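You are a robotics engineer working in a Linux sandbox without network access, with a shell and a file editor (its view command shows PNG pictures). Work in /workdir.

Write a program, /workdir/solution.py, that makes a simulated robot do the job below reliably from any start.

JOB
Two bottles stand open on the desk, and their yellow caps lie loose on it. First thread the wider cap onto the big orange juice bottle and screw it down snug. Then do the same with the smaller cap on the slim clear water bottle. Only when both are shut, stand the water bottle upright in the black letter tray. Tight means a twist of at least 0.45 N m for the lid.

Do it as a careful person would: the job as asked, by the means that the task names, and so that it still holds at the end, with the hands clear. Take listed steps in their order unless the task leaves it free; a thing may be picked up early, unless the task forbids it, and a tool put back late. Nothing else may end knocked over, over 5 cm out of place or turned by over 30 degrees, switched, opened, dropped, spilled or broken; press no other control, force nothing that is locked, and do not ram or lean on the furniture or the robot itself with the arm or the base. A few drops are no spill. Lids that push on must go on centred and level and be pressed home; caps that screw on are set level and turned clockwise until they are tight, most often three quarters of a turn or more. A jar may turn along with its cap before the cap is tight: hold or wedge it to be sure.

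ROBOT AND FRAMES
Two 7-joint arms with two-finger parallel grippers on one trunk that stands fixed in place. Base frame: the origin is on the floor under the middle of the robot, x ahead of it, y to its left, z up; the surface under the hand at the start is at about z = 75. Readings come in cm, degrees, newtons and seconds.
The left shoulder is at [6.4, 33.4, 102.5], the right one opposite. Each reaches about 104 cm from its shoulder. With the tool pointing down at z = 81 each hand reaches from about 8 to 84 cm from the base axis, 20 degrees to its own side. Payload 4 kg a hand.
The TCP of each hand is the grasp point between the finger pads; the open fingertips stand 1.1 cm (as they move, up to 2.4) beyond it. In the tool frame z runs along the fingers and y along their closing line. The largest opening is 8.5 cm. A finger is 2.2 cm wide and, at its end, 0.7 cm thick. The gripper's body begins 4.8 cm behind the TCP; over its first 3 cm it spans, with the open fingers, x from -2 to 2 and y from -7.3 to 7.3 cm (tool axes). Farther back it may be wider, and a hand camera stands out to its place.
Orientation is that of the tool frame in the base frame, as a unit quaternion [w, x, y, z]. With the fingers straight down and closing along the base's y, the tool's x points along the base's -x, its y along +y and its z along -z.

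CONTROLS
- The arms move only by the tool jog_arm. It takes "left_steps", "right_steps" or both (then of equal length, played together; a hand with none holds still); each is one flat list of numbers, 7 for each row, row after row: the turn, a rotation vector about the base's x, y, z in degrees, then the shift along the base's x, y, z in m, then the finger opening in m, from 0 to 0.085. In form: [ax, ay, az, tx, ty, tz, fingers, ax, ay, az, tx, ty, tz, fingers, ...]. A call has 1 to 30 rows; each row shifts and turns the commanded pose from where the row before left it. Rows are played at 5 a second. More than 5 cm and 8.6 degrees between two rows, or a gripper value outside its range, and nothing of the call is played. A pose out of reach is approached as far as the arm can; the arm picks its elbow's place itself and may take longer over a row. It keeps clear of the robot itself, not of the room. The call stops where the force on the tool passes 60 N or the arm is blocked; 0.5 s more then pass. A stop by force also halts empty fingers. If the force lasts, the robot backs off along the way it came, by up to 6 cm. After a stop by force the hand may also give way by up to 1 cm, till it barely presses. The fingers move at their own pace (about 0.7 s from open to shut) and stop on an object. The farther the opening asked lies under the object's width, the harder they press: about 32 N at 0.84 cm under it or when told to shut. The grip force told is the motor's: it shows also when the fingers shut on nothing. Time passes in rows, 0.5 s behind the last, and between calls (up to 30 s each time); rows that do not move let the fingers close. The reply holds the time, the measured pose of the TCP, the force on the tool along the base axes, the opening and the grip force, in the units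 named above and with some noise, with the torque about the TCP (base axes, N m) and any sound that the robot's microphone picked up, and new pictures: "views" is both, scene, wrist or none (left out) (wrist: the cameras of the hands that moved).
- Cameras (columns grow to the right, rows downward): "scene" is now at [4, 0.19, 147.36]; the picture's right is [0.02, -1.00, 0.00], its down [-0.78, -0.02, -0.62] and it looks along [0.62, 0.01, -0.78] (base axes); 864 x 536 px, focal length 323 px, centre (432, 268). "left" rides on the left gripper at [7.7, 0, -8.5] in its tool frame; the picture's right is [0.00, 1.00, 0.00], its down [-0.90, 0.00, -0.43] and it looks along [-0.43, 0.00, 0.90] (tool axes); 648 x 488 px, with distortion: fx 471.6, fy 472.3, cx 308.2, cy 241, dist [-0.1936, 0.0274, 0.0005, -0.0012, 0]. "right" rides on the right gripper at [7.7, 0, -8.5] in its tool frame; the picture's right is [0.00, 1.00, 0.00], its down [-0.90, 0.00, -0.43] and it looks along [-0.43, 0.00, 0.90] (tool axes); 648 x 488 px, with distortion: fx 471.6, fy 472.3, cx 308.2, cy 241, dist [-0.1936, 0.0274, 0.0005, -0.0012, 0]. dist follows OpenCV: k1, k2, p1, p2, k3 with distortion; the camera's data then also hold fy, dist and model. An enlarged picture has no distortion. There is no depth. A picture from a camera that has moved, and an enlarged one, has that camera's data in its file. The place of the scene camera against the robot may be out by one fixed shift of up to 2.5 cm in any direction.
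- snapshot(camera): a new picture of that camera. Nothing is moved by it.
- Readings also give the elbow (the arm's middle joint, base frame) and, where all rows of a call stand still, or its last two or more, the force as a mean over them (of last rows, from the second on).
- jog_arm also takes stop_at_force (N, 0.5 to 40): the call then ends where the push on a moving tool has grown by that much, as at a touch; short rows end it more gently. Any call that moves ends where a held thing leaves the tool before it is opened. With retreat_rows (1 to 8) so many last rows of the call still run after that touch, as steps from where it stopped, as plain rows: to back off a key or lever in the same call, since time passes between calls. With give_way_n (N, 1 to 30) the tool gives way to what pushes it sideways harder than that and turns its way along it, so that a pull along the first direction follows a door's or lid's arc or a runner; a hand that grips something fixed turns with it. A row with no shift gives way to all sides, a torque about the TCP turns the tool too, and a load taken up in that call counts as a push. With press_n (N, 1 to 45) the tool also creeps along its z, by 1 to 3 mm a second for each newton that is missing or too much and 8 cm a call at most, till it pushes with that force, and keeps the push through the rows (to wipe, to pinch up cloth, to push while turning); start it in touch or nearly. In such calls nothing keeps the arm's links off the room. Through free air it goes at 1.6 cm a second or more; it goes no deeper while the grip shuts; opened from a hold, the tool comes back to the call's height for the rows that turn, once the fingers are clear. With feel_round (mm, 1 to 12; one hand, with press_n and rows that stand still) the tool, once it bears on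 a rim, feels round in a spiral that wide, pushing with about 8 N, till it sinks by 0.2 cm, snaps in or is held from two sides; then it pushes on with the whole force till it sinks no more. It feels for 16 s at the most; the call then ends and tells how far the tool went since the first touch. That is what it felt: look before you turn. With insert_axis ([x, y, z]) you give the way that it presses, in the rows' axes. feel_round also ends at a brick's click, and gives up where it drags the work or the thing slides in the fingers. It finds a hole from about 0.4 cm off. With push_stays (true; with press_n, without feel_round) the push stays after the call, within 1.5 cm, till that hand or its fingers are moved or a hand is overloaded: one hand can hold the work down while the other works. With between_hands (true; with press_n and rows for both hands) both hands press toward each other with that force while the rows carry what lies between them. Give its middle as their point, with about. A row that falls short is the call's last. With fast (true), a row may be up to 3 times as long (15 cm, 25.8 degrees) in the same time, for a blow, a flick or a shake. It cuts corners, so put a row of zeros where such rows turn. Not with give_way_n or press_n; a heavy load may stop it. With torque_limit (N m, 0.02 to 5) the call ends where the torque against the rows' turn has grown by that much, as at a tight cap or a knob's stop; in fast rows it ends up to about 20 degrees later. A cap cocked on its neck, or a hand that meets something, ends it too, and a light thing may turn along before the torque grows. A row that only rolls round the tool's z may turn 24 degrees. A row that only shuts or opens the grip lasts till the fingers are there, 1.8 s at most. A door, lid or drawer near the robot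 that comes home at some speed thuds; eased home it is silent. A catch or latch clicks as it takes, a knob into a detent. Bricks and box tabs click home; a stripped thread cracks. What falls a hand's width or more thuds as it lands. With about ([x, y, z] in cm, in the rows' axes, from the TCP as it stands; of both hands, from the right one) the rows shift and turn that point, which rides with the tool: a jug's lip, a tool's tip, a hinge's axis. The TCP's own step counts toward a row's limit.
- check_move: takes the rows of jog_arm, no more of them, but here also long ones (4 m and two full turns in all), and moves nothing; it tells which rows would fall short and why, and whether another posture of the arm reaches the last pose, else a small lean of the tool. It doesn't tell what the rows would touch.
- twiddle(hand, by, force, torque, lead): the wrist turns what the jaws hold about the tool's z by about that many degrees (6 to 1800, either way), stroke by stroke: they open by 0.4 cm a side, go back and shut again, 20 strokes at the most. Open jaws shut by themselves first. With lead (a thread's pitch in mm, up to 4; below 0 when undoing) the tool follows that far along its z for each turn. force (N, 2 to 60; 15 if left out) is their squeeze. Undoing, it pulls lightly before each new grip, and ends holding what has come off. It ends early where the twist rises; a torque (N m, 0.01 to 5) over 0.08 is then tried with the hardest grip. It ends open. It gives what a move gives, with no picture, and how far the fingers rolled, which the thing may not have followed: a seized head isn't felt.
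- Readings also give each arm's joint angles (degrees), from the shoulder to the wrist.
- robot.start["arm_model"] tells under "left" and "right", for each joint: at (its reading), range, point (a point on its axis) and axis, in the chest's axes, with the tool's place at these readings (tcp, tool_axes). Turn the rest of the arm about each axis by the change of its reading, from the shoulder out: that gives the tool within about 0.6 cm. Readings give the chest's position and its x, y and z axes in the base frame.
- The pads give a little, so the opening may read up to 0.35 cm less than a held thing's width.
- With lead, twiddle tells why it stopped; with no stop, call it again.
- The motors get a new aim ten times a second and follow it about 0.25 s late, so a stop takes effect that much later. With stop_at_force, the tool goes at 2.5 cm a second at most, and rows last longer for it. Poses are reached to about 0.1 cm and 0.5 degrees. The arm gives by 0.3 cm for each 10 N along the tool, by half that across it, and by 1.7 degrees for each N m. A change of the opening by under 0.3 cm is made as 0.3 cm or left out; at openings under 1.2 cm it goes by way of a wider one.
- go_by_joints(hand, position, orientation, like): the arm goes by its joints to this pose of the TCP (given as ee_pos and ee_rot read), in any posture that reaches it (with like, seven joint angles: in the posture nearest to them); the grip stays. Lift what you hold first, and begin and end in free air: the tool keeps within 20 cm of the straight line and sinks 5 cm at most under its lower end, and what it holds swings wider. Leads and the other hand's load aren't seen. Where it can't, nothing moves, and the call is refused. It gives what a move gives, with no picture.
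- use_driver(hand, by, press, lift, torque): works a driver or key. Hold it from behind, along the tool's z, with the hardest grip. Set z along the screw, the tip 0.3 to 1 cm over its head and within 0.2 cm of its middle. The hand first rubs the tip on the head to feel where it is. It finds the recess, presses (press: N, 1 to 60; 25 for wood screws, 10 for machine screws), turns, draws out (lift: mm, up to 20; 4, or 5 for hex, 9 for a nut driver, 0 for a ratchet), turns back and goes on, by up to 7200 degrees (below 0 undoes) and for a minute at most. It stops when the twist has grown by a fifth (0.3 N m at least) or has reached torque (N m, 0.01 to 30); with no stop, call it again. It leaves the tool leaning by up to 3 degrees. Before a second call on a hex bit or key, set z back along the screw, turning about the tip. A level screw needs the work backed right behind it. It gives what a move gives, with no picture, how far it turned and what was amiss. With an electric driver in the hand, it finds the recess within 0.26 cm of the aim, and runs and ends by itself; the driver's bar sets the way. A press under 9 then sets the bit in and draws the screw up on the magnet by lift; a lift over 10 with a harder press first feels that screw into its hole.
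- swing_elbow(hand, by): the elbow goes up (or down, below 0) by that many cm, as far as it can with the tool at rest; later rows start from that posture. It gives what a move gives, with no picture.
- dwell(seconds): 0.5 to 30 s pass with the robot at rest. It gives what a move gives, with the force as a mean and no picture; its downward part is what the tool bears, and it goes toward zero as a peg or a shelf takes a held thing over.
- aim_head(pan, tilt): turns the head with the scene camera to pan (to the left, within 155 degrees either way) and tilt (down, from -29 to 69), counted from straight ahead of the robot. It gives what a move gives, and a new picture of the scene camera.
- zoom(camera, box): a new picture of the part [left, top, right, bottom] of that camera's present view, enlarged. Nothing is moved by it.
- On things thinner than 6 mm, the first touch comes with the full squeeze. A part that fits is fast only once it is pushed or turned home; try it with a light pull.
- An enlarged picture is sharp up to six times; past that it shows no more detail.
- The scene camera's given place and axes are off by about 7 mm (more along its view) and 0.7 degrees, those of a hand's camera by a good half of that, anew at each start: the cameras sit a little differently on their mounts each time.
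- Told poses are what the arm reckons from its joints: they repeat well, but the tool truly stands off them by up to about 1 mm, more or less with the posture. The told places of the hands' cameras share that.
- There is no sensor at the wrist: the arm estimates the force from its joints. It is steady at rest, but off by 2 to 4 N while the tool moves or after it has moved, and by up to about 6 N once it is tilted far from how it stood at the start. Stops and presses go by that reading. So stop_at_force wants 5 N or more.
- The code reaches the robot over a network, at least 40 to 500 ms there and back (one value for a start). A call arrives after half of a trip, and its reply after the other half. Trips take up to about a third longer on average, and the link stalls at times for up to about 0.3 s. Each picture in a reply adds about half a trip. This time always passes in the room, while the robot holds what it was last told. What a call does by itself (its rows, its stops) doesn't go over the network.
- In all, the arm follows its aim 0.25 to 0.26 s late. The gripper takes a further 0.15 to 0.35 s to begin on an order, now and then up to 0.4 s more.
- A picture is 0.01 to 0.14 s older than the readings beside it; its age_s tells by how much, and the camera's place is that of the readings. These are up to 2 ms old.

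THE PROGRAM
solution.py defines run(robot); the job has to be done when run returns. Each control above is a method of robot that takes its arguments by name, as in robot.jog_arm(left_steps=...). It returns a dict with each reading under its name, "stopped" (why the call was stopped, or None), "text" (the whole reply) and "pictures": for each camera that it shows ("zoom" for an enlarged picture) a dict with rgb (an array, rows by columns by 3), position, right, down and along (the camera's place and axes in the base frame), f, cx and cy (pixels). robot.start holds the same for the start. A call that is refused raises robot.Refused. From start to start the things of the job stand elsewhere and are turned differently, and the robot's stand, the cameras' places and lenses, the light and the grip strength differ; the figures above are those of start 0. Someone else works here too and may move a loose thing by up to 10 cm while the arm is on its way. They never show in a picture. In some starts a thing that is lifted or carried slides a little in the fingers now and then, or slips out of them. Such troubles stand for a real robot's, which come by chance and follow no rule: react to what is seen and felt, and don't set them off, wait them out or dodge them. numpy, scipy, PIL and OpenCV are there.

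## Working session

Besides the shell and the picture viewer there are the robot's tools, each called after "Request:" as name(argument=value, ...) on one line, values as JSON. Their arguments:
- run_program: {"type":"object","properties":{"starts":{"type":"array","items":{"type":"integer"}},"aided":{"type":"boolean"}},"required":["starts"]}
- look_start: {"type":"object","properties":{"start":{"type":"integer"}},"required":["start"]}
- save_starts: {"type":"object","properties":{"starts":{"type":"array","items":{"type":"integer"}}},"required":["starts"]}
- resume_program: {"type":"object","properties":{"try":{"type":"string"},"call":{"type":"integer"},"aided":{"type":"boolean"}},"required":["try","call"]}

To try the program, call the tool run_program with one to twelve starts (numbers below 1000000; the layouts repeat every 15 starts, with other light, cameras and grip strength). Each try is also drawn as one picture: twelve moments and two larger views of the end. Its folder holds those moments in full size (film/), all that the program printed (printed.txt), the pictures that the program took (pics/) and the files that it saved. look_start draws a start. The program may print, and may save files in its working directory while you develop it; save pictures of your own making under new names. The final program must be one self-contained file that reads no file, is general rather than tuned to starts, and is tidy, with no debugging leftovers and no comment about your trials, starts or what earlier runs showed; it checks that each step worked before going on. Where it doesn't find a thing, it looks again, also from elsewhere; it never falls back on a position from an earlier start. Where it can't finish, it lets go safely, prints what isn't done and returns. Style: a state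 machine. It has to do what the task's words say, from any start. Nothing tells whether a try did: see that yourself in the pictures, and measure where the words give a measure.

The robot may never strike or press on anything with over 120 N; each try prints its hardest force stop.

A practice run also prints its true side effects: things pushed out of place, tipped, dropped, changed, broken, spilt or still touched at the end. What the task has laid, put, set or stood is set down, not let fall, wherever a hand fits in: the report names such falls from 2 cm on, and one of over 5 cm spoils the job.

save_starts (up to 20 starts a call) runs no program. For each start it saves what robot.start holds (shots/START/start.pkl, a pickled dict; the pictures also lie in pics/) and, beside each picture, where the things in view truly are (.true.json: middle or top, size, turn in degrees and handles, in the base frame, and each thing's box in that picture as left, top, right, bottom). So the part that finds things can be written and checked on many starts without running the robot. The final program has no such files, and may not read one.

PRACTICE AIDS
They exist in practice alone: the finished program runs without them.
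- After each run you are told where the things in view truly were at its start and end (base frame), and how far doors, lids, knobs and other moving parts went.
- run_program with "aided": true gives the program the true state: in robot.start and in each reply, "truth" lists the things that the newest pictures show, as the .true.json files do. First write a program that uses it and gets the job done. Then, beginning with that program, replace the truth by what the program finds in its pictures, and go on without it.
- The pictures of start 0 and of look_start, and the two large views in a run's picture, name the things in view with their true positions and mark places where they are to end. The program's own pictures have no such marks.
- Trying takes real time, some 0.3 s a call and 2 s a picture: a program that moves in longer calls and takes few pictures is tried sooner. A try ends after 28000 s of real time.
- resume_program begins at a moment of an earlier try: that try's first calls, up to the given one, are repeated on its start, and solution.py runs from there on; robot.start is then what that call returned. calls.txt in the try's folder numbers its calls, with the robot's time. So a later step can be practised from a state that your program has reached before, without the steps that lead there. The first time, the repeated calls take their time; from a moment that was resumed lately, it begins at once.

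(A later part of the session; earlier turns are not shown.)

```bash
cd /workdir && sed -n 420,560p src/e_job.py; cat src/d_motion.py
```

```text
        self.pinpoint(bottle, 2.0)
        return self.return_to_cap if bottle.capped else self.fetch_cap

    def fetch_cap(self):
        cap, hand = self.bottle.cap, self.right
        self.pinpoint(cap, 14.0)
        yaws = self.ways_to_cap(cap.xy, self.left.joints)
        if not yaws:
            raise Trouble(f"the {cap.name} can't be reached")
        rotation = attitude(yaws[0])
        point = grip_point(cap, cap.xy, rotation)
        hand.roll_to(yaws[0])
        hand.move(at_height(point, PASSING_HEIGHT), rotation)
        hand.move(point + 6.0 * UP, rotation, stop_at_force=WARY)
        self.sight(hand.view(), cap, 1.2)
        hand.move(point + 3.0 * UP, rotation, exact=True)
        self.take(hand, cap, point)
        self.cap_as_taken = self.cap_in_hand()
        hand.move(at_height(point, PASSING_HEIGHT), pace=3.0)
        return self.seat_cap

    def seat_cap(self):
        """Sets the cap level on the neck and, if it lands on the rim, feels it into place."""
        bottle, hand = self.bottle, self.right
        hand.way_out.append(partial(hand.roll_to, hand.yaw))
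        hand.wind_to(np.clip(hand.joints[6], -90.0, 90.0))
        hand.go_in(at_height(bottle.xy, PASSING_HEIGHT), pace=3.0)
        hand.wind_to(130.0)
        slide = self.slide_of_cap()
        seated = bottle.seat + CAP_GRIP - slide
        hand.go_in(at_height(bottle.xy, seated + 2.0), attitude(hand.yaw), pace=1.5, exact=True)
        hand.lower(seated - 0.8)
        if hand.position[2] > seated - 0.7:
            hand.rest(6, press_n=8)
        landed = hand.position[2]
        if landed > seated + 0.25:
            hand.rest(10, press_n=10, feel_round=5)
        leeway = 0.8 if landed - hand.position[2] > 0.5 else 0.35
        if not (hand.holds(bottle.cap) and -0.7 < hand.position[2] - seated < leeway):
            raise Trouble(f"the {bottle.cap.name} doesn't sit on the neck")
        hand.load, hand.way_out = None, []
        bottle.wear_cap()
        if abs(slide) > 0.15:
            self.take_new_grip()
        return self.screw_down

    def return_to_cap(self):
        """Takes up a cap again that was left on its neck."""
        bottle, hand = self.bottle, self.right
        hand.wind_to(130.0)
        self.grasp(hand, bottle.cap, at_height(bottle.xy, bottle.seat + CAP_GRIP - 0.1))
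        return self.screw_down

    def screw_down(self):
        """Turns the cap clockwise under a light push till it begins to bite."""
        hand = self.right
        twists = [hand.twist]
        for _ in range(12):
            if hand.joints[6] < -105.0:
                self.take_new_grip()
            stopped = hand.play([(-8.0 * UP, STILL)] * 7, press_n=8, torque_limit=0.3)
            twists.append(hand.nudge(press_n=8) if stopped else hand.twist)
            if twists[-1] > np.median(twists[:-1]) + (0.15 if stopped else 0.35):
                return self.tighten
        raise Trouble(f"the {self.bottle.cap.name} doesn't catch the thread")

    def tighten(self):
        """Turns on by a few degrees at a time, under a push that helps the bottle to stay, till the twist is there."""
        bottle, hand = self.bottle, self.right
        firm = []
        for _ in range(4):
            idle, twists = self.take_new_grip(), []
            for _ in range(10):
                twists.append(hand.nudge(press_n=10) - idle)
                if twists[-1] >= TIGHT:
                    firm = sorted(firm + twists[-1:])
                if len(firm) >= bottle.firm_steps or len(firm) >= 2 and firm[-2] >= SNUG:
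                    return self.done_with(bottle, firm[-2])
            if max(twists) < 0.2:
                return self.screw_down
        if len(firm) < 2:
            raise Trouble(f"the {bottle.cap.name} doesn't get tight")
        return self.done_with(bottle, firm[-2])

    def let_go(self):
        self.free_hands()
        return self.choose

    def put_back(self):
        self.carry(self.juice, self.juice_home, LOW_LIFT)
        self.juice_home = None
        return self.choose

    def stow(self):
        """Stands the water bottle in the middle of the tray; the survey then shows whether it stands there."""
        self.park(self.left, self.right)
        self.locate_tray()
        if self.desk.tray_xy is None:
            raise Trouble("the tray isn't to be found")
        self.carry(self.water, self.desk.tray_xy, TRAY_RIM + LOW_LIFT - DESK, TRAY_FLOOR)
        return self.survey

    def finish(self):
        self.park(self.left, self.right)
        print("Both bottles are shut, and the water bottle stands in the tray.")

    def recover(self):
        self.free_hands()
        return self.survey

    def give_up(self):
        for step in (self.free_hands, self.free_hands, partial(self.park, self.left, self.right)):
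            try:
                step()
            except (Trouble, self.rig.robot.Refused) as trouble:
                print(f"give_up: {trouble}")
        undone = [f"the {bottle.name} isn't shut tight" for bottle in (self.juice, self.water) if not bottle.tight]
        if not self.in_tray():
            undone.append("the water bottle doesn't stand in the tray")
        if self.juice_home is not None:
            undone.append("the juice bottle isn't back in its place")
        print("Not done: " + ("; ".join(undone) or "the last check") + ".")


def run(robot):
    Job(robot).run()
# ---------------------------------------------------------------- moving

STILL = np.zeros(3)
MOST_ROWS = 28


class Rig:
    """The robot with its latest readings."""

    def __init__(self, robot):
        self.robot, self.readings = robot, robot.start
        self.gains = {name: white_balance(picture["rgb"]) for name, picture in robot.start["pictures"].items()}

    def call(self, control, **arguments):
        """Runs a control and returns why it was stopped, or None."""
        self.readings = getattr(self.robot, control)(**arguments)
        return self.readings["stopped"]

    def view(self, camera, box=None):
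        if box is None:
            return View(self.robot.snapshot(camera=camera)["pictures"][camera], self.gains[camera])
        return View(self.robot.zoom(camera=camera, box=[int(v) for v in box])["pictures"]["zoom"], self.gains[camera])


class Arm:
    def __init__(self, rig, side):
        self.rig, self.side = rig, side
        self.opening = OPEN
        self.load = None       # the thing that it carries
        self.way_out = []      # steps that undo what it is in the middle of, last first
        self.parked = False

    def reading(self, name):
        return np.array(self.rig.readings[f"{self.side}_{name}"], float)

    @property
    def position(self):
        return self.reading("ee_pos")

    @property
    def rotation(self):
        return Rotation.from_quat(np.roll(self.reading("ee_rot"), -1)).as_matrix()

    @property
    def yaw(self):
        return bearing(self.rotation[:, 1]) - 90.0

    @property
    def gap(self):
        return float(self.reading("finger_gap"))

    @property
    def joints(self):
        return self.reading("joint angles")

    @property
    def twist(self):
        return self.reading("wrist_torque")[2]

    def holds(self, thing):
        return self.opening == 0.0 and abs(self.gap - thing.width) < 0.45

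    def view(self):
        return self.rig.view(self.side)

    def play(self, steps, **options):
        """Jogs by rows of (turn, shift) and returns why the call was stopped, or None."""
        rows = [[*turn, *(shift / 100.0), self.opening / 100.0] for turn, shift in steps]
        return self.rig.call("jog_arm", **{f"{self.side}_steps": np.ravel(rows).tolist()}, **options)

    def rest(self, rows, **options):
        return self.play([(STILL, STILL)] * rows, **options)

    def set_opening(self, opening):
        self.opening, self.load = opening, None
        self.rest(3)

    def move(self, position, rotation=None, pace=4.0, exact=False, slack=0.5, **options):
        """A straight move that starts and ends softly; pace is the longest step of a row."""
        for _ in range(2):
            shift = position - self.position
            turn = STILL
            if rotation is not None:
                turn = Rotation.from_matrix(rotation @ self.rotation.T).as_rotvec(degrees=True)
            if np.linalg.norm(shift) < (0.08 if exact else 0.3) and np.linalg.norm(turn) < (0.5 if exact else 1.0):
                return
            rows = 1.5 * max(np.linalg.norm(shift) / pace, np.linalg.norm(turn) / 8.0)
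            legs = 1 + int(rows / MOST_ROWS)
            ramp = np.linspace(0.0, 1.0, 2 + int(rows / legs))
            shares = np.diff(ramp * ramp * (3.0 - 2.0 * ramp)) / legs
            for _ in range(legs):
                stopped = self.play([(part * turn, part * shift) for part in shares] + [(STILL, STILL)] * 2, **options)
                if stopped:
                    raise Trouble(stopped)
        if np.linalg.norm(position - self.position) > slack:
            raise Cramped(f"the {self.side} hand falls short of {position.round(1)}")

    def go_in(self, position, rotation=None, pace=2.5, exact=False):
        """Moves on, noting the way back."""
        self.way_out.append(partial(self.move, self.position, pace=pace, slack=2.0))
        self.move(position, rotation, pace, exact)

    def back_out(self):
        """Goes back the way it came and then up into free air."""
        while self.way_out:
            self.way_out.pop()()
        if self.position[2] < PASSING_HEIGHT - 1.0:
            self.move(at_height(self.position, PASSING_HEIGHT), slack=2.0)
        if self.position[2] < TRAVEL_HEIGHT - 3.0:
            self.move(hover(self.side, self.position, self.rotation), slack=8.0)

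    def lower(self, height, force=7.0):
        """Goes down slowly to height at most; True if it met something on the way."""
        depth = self.position[2] - height
        rows = min(MOST_ROWS, 1 + int(abs(depth) / 0.25))
        return bool(self.play([(STILL, -depth / rows * UP)] * rows + [(STILL, STILL)] * 2, stop_at_force=force))

    def roll(self, angle):
        """Turns the upright hand about its own axis, anticlockwise from above."""
        rows = 1 + int(abs(angle) / 20.0)
        stopped = self.play([(-self.rotation[:, 2] * angle / rows, STILL)] * rows + [(STILL, STILL)] * 2)
        if stopped:
            raise Trouble(stopped)

    def nudge(self, **options):
        """Turns the upright hand clockwise by three degrees and returns the twist on it."""
        self.play([(-UP, STILL)] * 3 + [(STILL, STILL)] * 2, **options)
        return self.twist

    def roll_to(self, yaw):
        """Turns the upright hand to yaw, the way round that its last joint allows."""
        last = -JOINT_SENSE[self.side][6] * self.joints[6]
        self.roll((last + yaw - self.yaw + 180.0) % 360.0 - 180.0 - last)

    def wind_to(self, angle):
        """Turns the upright hand till its last joint reads about angle."""
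        if abs(angle - self.joints[6]) > 15.0:
            self.roll(-JOINT_SENSE[self.side][6] * (angle - self.joints[6]))

    def travel(self, plan):
        position, rotation = plan.pose
        orientation = np.roll(Rotation.from_matrix(rotation).as_quat(), 1)
        stopped = self.rig.call("go_by_joints", hand=self.side, position=position.tolist(),
                                orientation=orientation.tolist(), like=plan.joints[0].tolist())
        self.parked = False
        if stopped:
            raise Trouble(stopped)
```

```bash
cd /workdir && cat src/c_geometry.py
```

```text
# ---------------------------------------------------------------- the arms' geometry

SHOULDER = {"left": np.array([6.0, 33.0, 102.5]), "right": np.array([6.0, -33.0, 102.5])}
JOINT_SENSE = {"left": np.array([-1, 1, 1, 1, 1, 1, 1]), "right": np.array([1, 1, -1, 1, -1, 1, -1])}
JOINT_LOW = np.array([-175.0, -126.0, -175.0, 12.0, -175.0, -117.0, -175.0])
JOINT_HIGH = np.array([175.0, 126.0, 175.0, 145.0, 175.0, 117.0, 175.0])
TRUNK, UPPER_ARM, FOREARM, HAND = 9.0, 42.1, 31.4, 30.95
FLANGE = np.diag([-1.0, -1.0, 1.0])
SWIVELS = np.radians(np.arange(-75.0, 76.0, 15.0))
OPEN = 8.5
FINGER_REACH = 2.22


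def euler_angles(matrix, sign):
    """z-y-z angles of rotation matrices, with the middle one of the given sign."""
    return np.degrees(np.stack([np.arctan2(sign * matrix[:, 1, 2], sign * matrix[:, 0, 2]),
                                sign * np.arccos(np.clip(matrix[:, 2, 2], -1.0, 1.0)),
                                np.arctan2(sign * matrix[:, 2, 1], -sign * matrix[:, 2, 0])], axis=1))


def postures(side, position, rotation):
    """Joint angles that give a pose: one row for each elbow swivel and branch. None if out of reach."""
    wrist = position - HAND * rotation[:, 2] - SHOULDER[side]
    span = np.linalg.norm(wrist)
    bend = (span ** 2 - UPPER_ARM ** 2 - FOREARM ** 2) / (2.0 * UPPER_ARM * FOREARM)
    if abs(bend) > 0.999:
        return None
    along = wrist / span
    across = np.cross(along, UP) / np.linalg.norm(np.cross(along, UP))
    outward = np.outer(np.cos(SWIVELS), np.cross(across, along)) + np.outer(np.sin(SWIVELS), across)
    foot = (UPPER_ARM ** 2 - FOREARM ** 2 + span ** 2) / (2.0 * span)
    upper = (foot * along + math.sqrt(UPPER_ARM ** 2 - foot ** 2) * outward) / UPPER_ARM
    hinge = np.cross(outward, along)
    frame = np.stack([np.cross(hinge, upper), hinge, upper], axis=2)
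    elbow = math.degrees(math.acos(bend))
    in_forearm = np.swapaxes(frame @ turned("y", elbow), 1, 2) @ rotation @ FLANGE
    rows = [np.column_stack([euler_angles(frame, first), np.full(len(SWIVELS), elbow), euler_angles(in_forearm, last)])
            for first in (1, -1) for last in (1, -1)]
    return np.concatenate(rows) * JOINT_SENSE[side]


def hand_spheres(gap):
    """Spheres (x, y, z, radius) in the tool frame that cover the gripper, its camera and the wrist."""
    half = gap / 2.0
    paired = [(0.0, half + 0.7, 1.0, 1.3), (0.0, half + 0.8, -1.0, 1.4), (0.0, half + 1.7, -3.0, 2.0),
              (0.0, 5.2, -5.5, 2.2), (0.0, 5.2, -7.5, 2.2), (5.7, 2.5, -15.5, 2.5)]
    single = [(0.0, 0.0, -7.5, 2.8), (-4.2, 0.0, -9.4, 2.1), (-4.2, 0.0, -11.2, 2.1), (8.0, 0.0, -10.2, 2.4),
              (0.0, 0.0, -12.0, 4.0), (0.0, 0.0, -15.0, 4.0), (0.0, 0.0, -18.0, 4.3), (0.0, 0.0, -22.0, 5.0),
              (0.0, 0.0, -26.0, 5.5), (0.0, 0.0, -31.0, 6.5)]
    return np.array(paired + [(x, -y, z, r) for x, y, z, r in paired] + single)


def skeleton(side, joints):
    """Elbow, wrist and tool axes for rows of joint angles."""
    q = np.atleast_2d(joints) * JOINT_SENSE[side]
    upper = turned("z", q[:, 0]) @ turned("y", q[:, 1]) @ turned("z", q[:, 2])
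    fore = upper @ turned("y", q[:, 3])
    elbow = SHOULDER[side] + UPPER_ARM * upper[:, :, 2]
    rotation = fore @ turned("z", q[:, 4]) @ turned("y", q[:, 5]) @ turned("z", q[:, 6]) @ FLANGE
    return elbow, elbow + FOREARM * fore[:, :, 2], rotation


def body(side, joints, gap):
    """Centres and radii of spheres that cover an arm, for rows of joint angles."""
    elbow, wrist, rotation = skeleton(side, joints)
    hand = hand_spheres(gap)
    centres = [wrist[:, None] + (hand[:, :3] + HAND * UP) @ np.swapaxes(rotation, 1, 2)]
    for start, end, shares in ((elbow, wrist, (0.0, 0.25, 0.5, 0.75)), (SHOULDER[side], elbow, (0.45, 0.65, 0.85))):
        centres += [(start + share * (end - start))[:, None] for share in shares]
    return np.concatenate(centres, axis=1), np.concatenate([hand[:, 3], np.full(7, 7.5)])


class Desk:
    """What is known to stand on the desk."""

    def __init__(self, things):
        self.things = things
        self.tray_xy, self.tray_yaw = None, 0.0

    def standing(self, but=()):
        return [thing for thing in self.things if thing.xy is not None and thing not in but]

    def outside_tray(self, points):
        """Level distance of points from the tray's walls; below 0 inside them."""
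        if self.tray_xy is None:
            return np.full(np.shape(points)[:-1], 50.0)
        beyond = np.abs((points[..., :2] - self.tray_xy) @ turned("z", self.tray_yaw)[:2, :2]) - TRAY_HALF
        return np.linalg.norm(np.maximum(beyond, 0.0), axis=-1) + np.minimum(beyond.max(axis=-1), 0.0)

    def clearance(self, centres, radii, but=()):
        """Least room between each row of spheres and the things, the tray and the partition."""
        x, y, z = np.moveaxis(centres, -1, 0)
        partition = max([84.0] + [thing.xy[0] + thing.radius + 3.0 for thing in self.standing()])
        rooms = [np.hypot(np.maximum(partition - x, 0.0), np.maximum(z - PARTITION_TOP, 0.0)),
                 np.hypot(np.maximum(self.outside_tray(centres), 0.0), np.maximum(z - TRAY_RIM, 0.0))]
        for thing in self.standing(but):
            heights, widths = thing.outline
            aside = np.hypot(x - thing.xy[0], y - thing.xy[1]) - np.interp(z - 0.4 * radii, heights, widths)
            rooms.append(np.hypot(np.maximum(aside, 0.0), np.maximum(z - heights[-1], 0.0)))
        return (np.min(rooms, axis=0) - radii).min(axis=-1)

    def floor_room(self, points, thing, tray=True):
        """Level room that thing would have round it, standing at each of points."""
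        rooms = [np.linalg.norm(points - other.xy, axis=-1) - other.radius for other in self.standing([thing])]
        rooms.append(self.outside_tray(points) - 1.0 if tray else np.full(np.shape(points)[:-1], 50.0))
        return np.min(rooms, axis=0) - thing.radius

    def route(self, thing, goal, tray=True):
        """Corners of a way along which thing passes its neighbours, or None."""
        needed = min(2.5, self.floor_room(thing.xy, thing, tray) - 0.1, self.floor_room(goal, thing, tray) - 0.1)
        detours = [[thing.xy + reach * heading(angle)] for reach in (6, 12, 18, 24) for angle in range(0, 360, 20)]
        ways = [[thing.xy] + via + [goal] for via in [[]] + detours if all(28.0 < p[0] < 78.0 for p in via)]
        for way in sorted(ways, key=lambda corners: sum(map(distance, corners, corners[1:]))):
            points = np.concatenate([np.linspace(a, b, 30) for a, b in zip(way, way[1:])])
            if self.floor_room(points, thing, tray).min() >= needed:
                return way
        return None


def room_between(first, second):
    """Least room between each row of the spheres first and all the spheres second."""
    gaps = np.linalg.norm(first[0][:, :, None] - second[0].reshape(-1, 3), axis=-1)
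    return (gaps - first[1][:, None] - np.resize(second[1], gaps.shape[-1])).min(axis=(1, 2))


def fit(desk, side, poses, gap, but=(), others=None, rolling=False):
    """The postures in which an arm can pass through poses, best first, as (merit, joint angles at each pose).

    With rolling, the last joint is left out of account: the hand finds its own way round.
    """
    chain = [postures(side, *pose) for pose in poses]
    if any(rows is None for rows in chain):
        return []
    chain = np.stack(chain, axis=1)
    checked = chain * np.append(np.ones(6), not rolling)
    slack = np.minimum(checked - JOINT_LOW, JOINT_HIGH - checked).min(axis=(1, 2))
    smooth = np.abs(np.diff(checked, axis=1)).max(axis=(1, 2), initial=0.0) < 45.0
    usable = np.flatnonzero((slack > 6.0) & smooth)
    if not len(usable):
        return []
    spheres = body(side, chain[usable].reshape(-1, 7), gap)
    to_trunk = (np.linalg.norm(spheres[0][..., :2], axis=-1) - TRUNK - spheres[1]).min(axis=-1)
    room = np.minimum(desk.clearance(*spheres, but), to_trunk)
    if others is not None:
        room = np.minimum(room, room_between(spheres, others))
    room = room.reshape(len(usable), -1).min(axis=1)
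    swivel = np.abs(np.degrees(SWIVELS))[usable % len(SWIVELS)]
    wrist_bend = np.abs(chain[usable, :, 5]).min(axis=1)
    merit = (6.0 * np.minimum(room, 4.0) + 0.6 * np.minimum(slack[usable], 25.0) - 0.12 * swivel
             + 0.3 * np.minimum(wrist_bend, 40.0) - 0.04 * np.abs(chain[usable, 0, :5]).sum(axis=1))
    return [(merit[i], chain[usable[i]]) for i in np.argsort(-merit) if room[i] >= 1.0]


# ---------------------------------------------------------------- planning

TRAVEL_HEIGHT = DESK + 36.0
PASSING_HEIGHT = DESK + 28.5
HOLD_PITCH = 12.0
TUMBLE = {Lie.UPTURNED: 90.0, Lie.ON_EDGE: 45.0}   # how far a cap is tipped; from its edge it falls the rest


@dataclass
class Plan:
    """A way for one arm: it starts in free air at pose, in the posture joints[0]."""
    merit: float
    side: str
    pose: tuple
    joints: np.ndarray
    yaw: float = 0.0

    def resembles(self, other):
        return (self.side == other.side and distance(self.pose[0], other.pose[0]) < 5.0
                and np.abs(self.pose[1] - other.pose[1]).max() < 0.15)


def best_first(plans):
    return sorted(plans, key=lambda plan: -plan.merit)


def plans_through(desk, side, poses, gap, yaw=0.0, bonus=0.0, **limits):
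    return [Plan(merit + bonus, side, poses[0], joints, yaw) for merit, joints in fit(desk, side, poses, gap, **limits)]


def along(corners, rotation):
    """Poses every few centimetres along straight lines between corners."""
    legs = [np.linspace(a, b, 2 + int(np.linalg.norm(b - a) / 7.0))[1:] for a, b in zip(corners, corners[1:])]
    return [(point, rotation) for point in np.concatenate([corners[:1]] + legs)]


def hover(side, xy, rotation, height=TRAVEL_HEIGHT):
    """A place in free air over xy, drawn towards the shoulder as far as the arm's reach needs."""
    point = at_height(xy, height)
    wrist = point - HAND * rotation[:, 2] - SHOULDER[side]
    excess = np.hypot(*wrist[:2]) - math.sqrt(69.0 ** 2 - wrist[2] ** 2)
    point[:2] -= max(excess, 0.0) * heading(bearing(wrist))
    return point


def grip_point(thing, xy, rotation):
    """Where the TCP stands when the fingertips take thing at xy from above."""
    fingers = rotation[:, 2]
    return at_height(xy, thing.grip_height + 0.7 + 0.9 * np.hypot(*fingers[:2])) - (FINGER_REACH - 0.7) * fingers


def opening_for(thing):
    return OPEN if isinstance(thing, Bottle) else thing.width + 2.2


def park_plans(desk, side):
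    outward = math.copysign(1.0, SHOULDER[side][1])
    pose = (np.array([30.0, 58.0 * outward, TRAVEL_HEIGHT + 5.0]), attitude(45.0 * outward))
    return plans_through(desk, side, [pose], OPEN)


def look_plans(desk, side, xy, height=TRAVEL_HEIGHT):
    """Ways to show the hand's camera the place xy from above."""
    pitch, back = (90.0, 4.0) if distance(xy, SHOULDER[side]) < 60.0 else (65.0, 10.0)
    plans = []
    for turn in (-35.0, 35.0):
        yaw = bearing(xy - SHOULDER[side][:2]) + turn
        rotation = attitude(yaw, pitch)
        plans += plans_through(desk, side, [(hover(side, xy - back * heading(yaw), rotation, height), rotation)], OPEN)
    return best_first(plans)


def coming_down(side, point, rotation):
    """Corners of the way from free air down to point."""
    return [hover(side, point, rotation), at_height(point, PASSING_HEIGHT), point]


def grip_yaws(thing, facing):
    """The ways that the fingers may point when they take thing: a cap on its edge only along its axis."""
    if thing.lie is Lie.ON_EDGE:
        return [thing.axis, thing.axis + 180.0]
    return facing + np.arange(-150.0, 181.0, 30.0)


def carry_plans(desk, thing, way, lift):
    """Ways for either hand to take thing from above and carry it, raised by lift, along the corners of way.

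    A bottle is taken as steeply as the arm's reach allows, so that it hangs straight below the fingers.
    """
    plans = []
    pitches, slant_cost = (((90.0, 78.0, 66.0, 55.0, 45.0), 0.8) if isinstance(thing, Bottle)
                           else ((90.0, 72.0, 55.0, 108.0, 125.0), 0.15))
    for side, pitch in itertools.product(SHOULDER, pitches):
        facing = bearing(way[0] - SHOULDER[side][:2])
        for yaw in grip_yaws(thing, facing):
            rotation, turn = attitude(yaw, pitch), abs((yaw - facing + 180.0) % 360.0 - 180.0)
            points = [grip_point(thing, xy, rotation) for xy in way]
            corners = (coming_down(side, points[0], rotation) + [point + lift * UP for point in points]
                       + coming_down(side, points[-1], rotation)[::-1])
            if turn < 91.0 or distance(corners[0], points[0]) < 3.0:
                plans += plans_through(desk, side, along(corners, rotation), opening_for(thing), but=[thing],
                                       bonus=-slant_cost * abs(pitch - 90.0) - 0.03 * turn)[:3]
    return best_first(plans)


def tumble_plans(desk, cap, xy):
    """Ways for either hand to take cap at xy and to tip it towards the plan's yaw, about the fingers' closing line."""
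    yaws, pitches = (cap.open_ends(), (45.0, 67.0, 90.0)) if cap.lie is Lie.ON_EDGE else (range(0, 360, 20), (45.0,))
    plans = []
    for side, yaw, pitch, roll in itertools.product(SHOULDER, yaws, pitches, (0.0, 180.0)):
        rotations = [attitude(yaw, pitch + tipped, roll) for tipped in np.linspace(0.0, TUMBLE[cap.lie], 6)]
        tipping = [(grip_point(cap, xy, rotation), rotation) for rotation in rotations]
        down, up = (along(coming_down(side, *pose), pose[1]) for pose in (tipping[0], tipping[-1]))
        plans += plans_through(desk, side, down + tipping + up[::-1], opening_for(cap), yaw, but=[cap])[:2]
    return best_first(plans)


def hold_way(bottle, xy, yaw):
    """The steadying hand's way in: from free air to behind the neck, round the neck, down to the shoulder."""
    ahead = heading(yaw)
    return [at_height(xy - 17.0 * ahead, TRAVEL_HEIGHT - 2.0), at_height(xy - 7.0 * ahead, bottle.hold_height + 5.5),
            at_height(xy, bottle.hold_height + 2.5), at_height(xy, bottle.hold_height)]


def hold_plans(desk, bottle, xy):
    plans = []
    for yaw in itertools.filterfalse(bottle.gives_at, range(-180, 180, 12)):
        poses = along(hold_way(bottle, xy, yaw), attitude(yaw, HOLD_PITCH))
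        plans += plans_through(desk, "left", poses, OPEN, yaw, but=[bottle])[:2]
    return best_first(plans)


def holder_spheres(joints):
    """The steadying arm without its fingers, which are meant to be close to the other hand."""
    centres, radii = body("left", joints, OPEN)
    apart = np.append(hand_spheres(OPEN)[:, 2] < -8.0, np.full(7, True))
    return centres[:, apart], radii[apart]


def rolled(position, yaw):
    return [(position, attitude(yaw + turn)) for turn in range(0, 360, 60)]


def capper_plans(desk, bottle, xy, holder):
    """Ways for the right hand to come over the neck and to turn there, with the other arm's spheres at holder."""
    yaw = bearing(xy - SHOULDER["right"][:2]) + 90.0
    rotation = attitude(yaw)
    poses = ([(hover("right", xy, rotation), rotation), (at_height(xy, PASSING_HEIGHT), rotation)]
             + rolled(at_height(xy, bottle.seat + 2.2), yaw))
    return plans_through(desk, "right", poses, bottle.cap.width, but=[bottle], others=holder, rolling=True)


def pick_yaws(desk, cap, cap_xy, neck_xy, holder):
    """Turns of the upright right hand, best first, at which it can fetch cap from cap_xy past the other arm."""
    over = at_height(cap_xy, PASSING_HEIGHT)
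    limits = dict(but=[cap], others=holder, rolling=True)
    if not fit(desk, "right", rolled(over, 0.0), OPEN, **limits):
        return []
    found = []
    for yaw in range(0, 360, 20):
        rotation = attitude(yaw)
        corners = [at_height(neck_xy, PASSING_HEIGHT), over, grip_point(cap, cap_xy, rotation)]
        found += [(merit - 0.03 * abs(joints[-1, 6]), yaw) for merit, joints in
                  fit(desk, "right", along(corners, rotation), opening_for(cap), **limits)[:1]]
    return [yaw for _, yaw in sorted(found, reverse=True)]


def stances(desk, bottle, xy):
    """The best few ways to steady bottle at xy that leave the right hand room to screw."""
    if postures("right", at_height(xy, PASSING_HEIGHT + 1.0), attitude(0.0)) is None:
        return []
    found = []
    for plan in hold_plans(desk, bottle, xy)[:10]:
        cappers = capper_plans(desk, bottle, xy, holder_spheres(plan.joints[-1]))
        if cappers:
            plan.merit += cappers[0].merit
            found.append(plan)
    return best_first(found)


def free_spots(desk, thing, room):
    """Places well inside the desk where thing would have room round it, nearest first."""
    grid = np.stack(np.meshgrid(np.arange(36.0, 69.0, 3.0), np.arange(-48.0, 25.0, 3.0)), axis=-1).reshape(-1, 2)
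    return sorted(grid[desk.floor_room(grid, thing) > room], key=lambda xy: distance(xy, thing.xy))
```

```bash
cd /workdir && cat src/b_vision.py; cat dev/spy.py; cat dev/x_drop.py
```

```text
# ---------------------------------------------------------------- seeing

COMPASS = np.array([heading(angle) for angle in range(0, 360, 10)])


def white_balance(rgb):
    """Channel gains that turn the mostly grey room grey."""
    pixels = rgb[::4, ::4].reshape(-1, 3).astype(np.float32) + 1.0
    pixels = pixels[pixels[:, 1] >= np.percentile(pixels[:, 1], 40)]
    return (1.0 / np.median(pixels / pixels[:, 1:2], axis=0)).astype(np.float32)


@dataclass
class Sighting:
    xy: np.ndarray
    radius: float
    support: float
    axis: float = None   # the bearing of the axis of a cap that stands on its edge


class View:
    """One picture with its camera's data."""

    def __init__(self, picture, gains):
        self.data = picture
        self.origin = np.asarray(picture["position"], float)
        self.axes = np.array([picture["right"], picture["down"], picture["along"]], float)
        self.height, self.width = picture["rgb"].shape[:2]
        self.rgb = picture["rgb"].astype(np.float32) * gains
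        red, green, blue = cv2.split(cv2.GaussianBlur(self.rgb, (0, 0), 0.8))
        not_orange = (green - blue) - 0.55 * (red - blue)
        not_green = (red - blue) - 0.75 * (green - blue)
        self.yellow = np.clip(np.minimum(5.0 * not_orange, 2.5 * not_green) / (red + 25.0), 0.0, 0.8)

    def project(self, points):
        """Pixel places of points; those that the lens can't show land far outside."""
        local = (np.asarray(points, float) - self.origin) @ self.axes.T
        depth = np.maximum(local[..., 2], 1e-3)
        x, y = local[..., 0] / depth, local[..., 1] / depth
        r2 = x * x + y * y
        if self.data.get("dist") is not None:
            k1, k2, p1, p2, k3 = self.data["dist"]
            radial = 1.0 + r2 * (k1 + r2 * (k2 + r2 * k3))
            x, y = (x * radial + 2 * p1 * x * y + p2 * (r2 + 2 * x * x),
                    y * radial + 2 * p2 * x * y + p1 * (r2 + 2 * y * y))
        pixels = np.stack([self.data["f"] * x + self.data["cx"],
                           self.data.get("fy", self.data["f"]) * y + self.data["cy"]], axis=-1)
        pixels[(local[..., 2] < 1.0) | (r2 > 4.0)] = -1e4
        return pixels

    def inside(self, pixels, margin=0.0):
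        return ((pixels[..., 0] >= margin) & (pixels[..., 0] <= self.width - 1 - margin)
                & (pixels[..., 1] >= margin) & (pixels[..., 1] <= self.height - 1 - margin))

    def sample(self, image, points):
        """Values of image at a two-dimensional array of points."""
        pixels = self.project(points).astype(np.float32)
        return cv2.remap(image, pixels[..., 0], pixels[..., 1], cv2.INTER_LINEAR)

    def measure(self, mark, xy):
        """Fits the outline of a yellow cylinder that stands about at xy.

        A ring's far side shows only through the glass, which bends it, so that side is left out.
        A cap may seem a little taller or flatter than it is without that telling on its radius.
        """
        facing = bearing(self.origin[:2] - xy)
        round_it = np.radians(np.linspace(-102.0, 102.0, 48) if mark.hollow else np.arange(-180.0, 180.0, 5.0))
        normals = np.stack([np.cos(round_it + math.radians(facing)), np.sin(round_it + math.radians(facing))], axis=1)
        slant = 0.0 if mark.hollow else distance(self.origin, xy) / max(self.origin[2] - mark.high, 1.0)
        design = np.column_stack([normals, np.ones(len(normals)), slant * np.abs(np.cos(round_it))])
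        xy, radius, support = np.array(xy, float), mark.radius, 0.0
        pixel = np.linalg.norm(self.origin - at_height(xy, mark.high)) / self.data["f"]
        blur = max(0.04, 0.7 * pixel)
        for span in np.array([0.7, 0.45, 0.3, 0.3]) + 0.2 * min(slant, 3.0):
            offsets = np.arange(-span - 0.2, span + 0.2, 0.02)
            near_side = ((self.origin[:2] - xy - radius * normals) * normals).sum(axis=1) > 0
            points = np.empty((len(normals), len(offsets), 3))
            points[..., :2] = xy + normals[:, None] * (radius + offsets)[None, :, None]
            points[..., 2] = np.where(near_side, mark.low, mark.high)[:, None]
            rays = cv2.GaussianBlur(self.sample(self.yellow, points), (0, 0), blur / 0.02, sigmaY=0.7)
            outermost = np.maximum.accumulate(rays[:, ::-1], axis=1)[:, ::-1]
            fall = -np.gradient(outermost, axis=1) * (np.abs(offsets) <= span)
            edge = offsets[fall.argmax(axis=1)]
            drop = fall.max(axis=1) * 2.5 * blur / 0.02
            seen = (drop > 0.05) & self.inside(self.project(points[:, -1]))
            if seen.sum() < 14:
                return Sighting(xy, radius, 0.0)
            weight = strength = seen * np.minimum(drop, 0.25)
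            for scale in (0.3, 0.15, 0.08, 0.05, 0.05):
                normal_matrix = design.T @ (design * weight[:, None]) + np.diag([1e-3, 1e-3, 0.02, 0.05])
                step = np.linalg.solve(normal_matrix, design.T @ (weight * edge))
                misfit = edge - design @ step
                weight = strength / (1.0 + (misfit / max(scale * (1.0 + 0.5 * slant), 0.5 * pixel)) ** 2) ** 2
            xy, radius = xy + step[:2], radius + step[2]
            support = float(np.mean(seen & (np.abs(misfit) < max(0.1 if mark.hollow else 0.14 + 0.05 * slant, pixel))))
        if mark.hollow:
            xy = xy + (radius - mark.radius) * heading(facing)
        return Sighting(xy, radius, support)

    def candidates(self, mark, area):
        """Places within area where the picture is yellow about as mark would make it, likeliest first."""
        cell = 0.15
        xs, ys = np.meshgrid(np.arange(*area[:2], cell), np.arange(*area[2:], cell), indexing="ij")
        plane = np.stack([xs, ys, np.full_like(xs, 0.35 * mark.low + 0.65 * mark.high)], axis=-1)
        top_view = np.minimum(self.sample(self.yellow, plane) / 0.3, 1.0)
        span = np.arange(-24, 25) * cell
        rim = np.hypot(*np.meshgrid(span, span)) - mark.radius
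        body, around = rim < 0.0, (rim > 0.6) & (rim < 1.3)
        if mark.hollow:
            top_view = cv2.morphologyEx(top_view, cv2.MORPH_TOPHAT, np.ones((7, 7), np.uint8))
            body, around = (rim > -0.4) & (rim < 0.15), around | (rim < -0.85)
        score = cv2.filter2D(top_view, -1, (body / body.sum() - around / around.sum()).astype(np.float32))
        for _ in range(8):
            peak = np.unravel_index(score.argmax(), score.shape)
            if score[peak] < (0.07 if mark.hollow else 0.3):
                return
            yield plane[peak][:2]
            score[np.hypot(xs - xs[peak], ys - ys[peak]) < 2.0] = 0.0

    def find(self, mark, near=None, within=14.0):
        """The best sighting of mark, on the whole desk or round a place, or None."""
        area = SEARCH_AREA if near is None else np.repeat(near, 2) + within * np.array([-1.0, 1.0, -1.0, 1.0])
        for xy in itertools.chain([] if near is None else [near], self.candidates(mark, area)):
            sighting = self.measure(mark, xy)
            if self.matches(mark, sighting, 0.11 if near is None else 0.15):
                return sighting
        return None

    def filled(self, mark, xy):
        """The share of yellow well inside the outline of mark."""
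        span = np.linspace(-0.5, 0.5, 9) * mark.radius
        inner = np.stack(np.meshgrid(xy[0] + span, xy[1] + span, [mark.low, mark.high]), axis=-1).reshape(9, -1, 3)
        return float(np.minimum(self.sample(self.yellow, inner) / 0.2, 1.0).mean())

    def matches(self, mark, sighting, leeway):
        """Whether a fitted outline has the size of mark, and is hollow or filled like it."""
        return (sighting.support >= 0.6 and abs(sighting.radius / mark.radius - 1.0) < leeway
                and (self.filled(mark, sighting.xy) < 0.55) == mark.hollow)

    def lie(self, mark, sighting):
        """How a cap lies, seen from above: open side up, it is much darker within its rim than on it."""
        if sighting.axis is not None:
            return Lie.ON_EDGE
        shares = np.linspace(0.55, 1.1, 12)
        rings = sighting.xy + mark.radius * shares[:, None, None] * COMPASS
        red = self.sample(self.rgb[..., 0], np.dstack([rings, np.full(rings.shape[:2], mark.high)]))
        shade = np.median(red[shares < 0.87].min(axis=0) / (red[shares > 0.83].max(axis=0) + 1.0))
        return Lie.UPTURNED if shade < 0.72 else Lie.UPRIGHT

    def find_on_edge(self, mark, near=None):
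        """A sighting of a cap that stands on its edge, right below the camera or round a place, or None.

        On a screen square to the line of sight, yellow patches are compared with the outlines that the cap
        would show at each turn of its axis.
        """
        radius, half, rounding, cell = mark.radius + 0.08, (mark.high - mark.low) / 2.0, 0.2, 0.08
        line = at_height(self.origin if near is None else near, DESK + radius) - self.origin
        frame, depth = attitude(bearing(line), bearing([np.hypot(*line[:2]), -line[2]])), np.linalg.norm(line)
        span = np.arange(-22.0, 22.0, cell) if near is None else np.arange(-8.0, 8.0, cell)
        screen = np.dstack(np.meshgrid(span, span, depth, indexing="ij"))
        yellow = self.sample(self.yellow, self.origin + screen @ frame.T) > 0.15
        axes = np.arange(0.0, 180.0, 3.0)
        rims = np.array([[end * (half - rounding), *(radius - rounding) * way] for end in (-1, 1) for way in COMPASS])
        design = np.column_stack([COMPASS, np.ones(len(COMPASS))])

        def behind(spot):
            ray = frame @ at_height(spot, depth)
            return ray * line[2] / min(ray[2], -0.1)

        for patch in cv2.findContours(yellow.astype(np.uint8), cv2.RETR_EXTERNAL, cv2.CHAIN_APPROX_SIMPLE)[0]:
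            if not 3.0 * radius * half < cv2.contourArea(patch) * cell ** 2 < 8.0 * radius ** 2:
                continue
            outline = screen[patch[:, 0, 1], patch[:, 0, 0], :2]
            middle = (outline.min(axis=0) + outline.max(axis=0)) / 2.0
            rays = (behind(middle) + rims @ np.swapaxes(turned("z", axes), 1, 2)) @ frame
            shadows = rays[..., :2] * depth / rays[..., 2:]
            excess = (outline @ COMPASS.T).max(axis=0) - (shadows @ COMPASS.T).max(axis=1) - rounding
            steps, misfits = np.linalg.lstsq(design, excess.T, rcond=None)[:2]
            best = misfits.argmin()
            if misfits[best] / len(COMPASS) < (0.08 if near is None else 0.12) ** 2 and abs(steps[2, best]) < 0.18:
                return Sighting((self.origin + behind(middle + steps[:2, best]))[:2], radius, 1.0, axes[best])
        return None

    def find_tray(self):
        """Middle and turn of the dark rectangle on the light desk, or None."""
        xs, ys = np.meshgrid(np.arange(0.0, 105.0), np.arange(-80.0, 85.0), indexing="ij")
        plane = np.stack([xs, ys, np.full_like(xs, (TRAY_FLOOR + TRAY_RIM) / 2.0)], axis=-1)
        light, shown = self.sample(self.rgb.mean(axis=2), plane), self.inside(self.project(plane))
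        dark = np.where(shown, np.clip(3.0 - 4.5 * light / np.percentile(light[shown], 70), 0.0, 1.0), 0.3)
        span = np.arange(-28.0, 29.0)
        offsets = np.stack(np.meshgrid(span, span, indexing="ij"), axis=-1)
        best = (0.45, None)
        for yaw in range(0, 180, 5):
            beyond = (np.abs(offsets @ turned("z", yaw)[:2, :2]) - TRAY_HALF).max(axis=-1)
            inner, around = (beyond < 0.5) * (1.0 + (beyond > -4.0)), (beyond > 1.5) & (beyond < 5.5)
            score = cv2.filter2D(dark, -1, inner / inner.sum() - around / around.sum()) * ((xs > 24) & (xs < 82))
            peak = np.unravel_index(score.argmax(), score.shape)
            if score[peak] > best[0]:
                best = (score[peak], (plane[peak][:2], float(yaw)))
        return best[1]




# ---- dev only: log truth and calls
_run = run


class _Spy:
    def __init__(s, robot):
        s._r = robot; s.start = robot.start; s.Refused = robot.Refused; s._last = {}; s._n = 0; s._rd = robot.start
        s._log = open('log.txt', 'w'); s._note(robot.start)
        s.start = dict(s.start); s.start['pictures'] = dict(s.start.get('pictures') or {})
        for c in ('scene', 'left', 'right'):
            if c not in s.start['pictures']: s.start['pictures'][c] = robot.snapshot(camera=c)['pictures'][c]

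    def _note(s, r):
        for t in r.get('truth') or []:
            if t['name'][:5] == 'lette' and 'top' not in t: continue
            k = t['name'][:5] + (str(sorted(t['size'])[1]) if t['name'] == 'lid' else '')
            p = np.array(t.get('centre', t.get('top')), float); v = (p, t.get('yaw'), t.get('tilt'))
            o = s._last.get(k)
            if o is None or np.abs(o[0] - p).max() > 0.15 or (v[1] is not None and abs((o[1] - v[1] + 180) % 360 - 180) > 3) or (v[2] is not None and abs(o[2] - v[2]) > 1):
                s._last[k] = v; m = f"      truth #{s._n} {k} {p.tolist()} yaw {v[1]} tilt {v[2]}"
                s._log.write(m + '\n')

    def __getattr__(s, name):
        f = getattr(s._r, name)

        def g(**k):
            r = f(**k); s._n += 1
            o = {a: b for a, b in k.items() if not a.endswith('_steps')}
            hs = [h for h in ('left', 'right') if h + '_steps' in k or k.get('hand') == h]
            m = f"#{s._n} {name} {o if name != 'go_by_joints' else np.round(k['like']).tolist()}"
            if 'clock' in r:
                s._rd = r; m += f" t={r['clock']:.1f}"
                for h in hs:
                    m += f" {h} n={len(k.get(h + '_steps', [])) // 7} p={r[h + '_ee_pos']} g={r[h + '_finger_gap']}/{r[h + '_grasp_force']} F={r[h + '_wrist_force']} Tz={r[h + '_wrist_torque'][2]} q={np.round(r[h + '_joint angles']).astype(int).tolist()}"
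                for h in ('left', 'right'):
                    if h not in hs: m += f" ({h[0]} {r[h + '_ee_pos']} {r[h + '_finger_gap']} Fz={r[h + '_wrist_force'][2]} Tz={r[h + '_wrist_torque'][2]})"
                ex = [l for l in r['text'].split('\n') if l and not l.startswith(('left', 'right', 'chest', 'head', 'clock', 'truth', 'stops so far'))]
                if ex: m += ' || ' + ' | '.join(ex)[:400]
            s._log.write(m + '\n'); s._note(r); s._log.flush()
            return r
        return g


def run(robot):
    import builtins, functools
    spy = _Spy(robot)
    globals()['print'] = lambda *a: (builtins.print(*a), builtins.print('>>>', *a, file=spy._log))
    def wrap(name):
        f = getattr(Job, name)
        @functools.wraps(f)
        def g(self):
            print(f"[{self.rig.readings['clock']:.0f} s] {name}", *[t.xy.round(1) for t in self.desk.standing()] if name == 'choose' else [])
            return f(self)
        setattr(Job, name, g)
    names = list(vars(Job)); [wrap(n) for n in names[names.index('survey'):] if callable(getattr(Job, n)) and not n.startswith('_')]
    f0 = Job.slide_of_cap
    def sl(self):
        s = f0(self)
        if abs(s) > 0.1: print('SLIDE', round(s, 2))
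        return s
    Job.slide_of_cap = sl
    _run(spy)


_seat = Job.seat_cap
_dropped = set()


def seat_cap(self):
    hand = self.right
    if self.bottle.name in _dropped:
        return _seat(self)
    _dropped.add(self.bottle.name)
    rng = np.random.default_rng(int(abs(self.rig.robot.start['right_ee_pos'][0] * 100 + hand.position[0] * 1000)))
    hand.way_out.append(partial(hand.roll_to, hand.yaw))
    goal = hand.position + rng.uniform(0.0, 0.5) * (at_height(self.bottle.xy, PASSING_HEIGHT) - hand.position)
    yaw = hand.yaw
    tilt = Rotation.from_rotvec(rng.uniform(3, 14) * at_height(heading(rng.uniform(0, 360)), 0), degrees=True).as_matrix()
    hand.move(goal, tilt @ hand.rotation)
    hand.set_opening(hand.gap + 1.0)
    hand.move(goal, attitude(yaw))
    hand.way_out = []
    raise Trouble("TEST DROP")


Job.seat_cap = seat_cap
```

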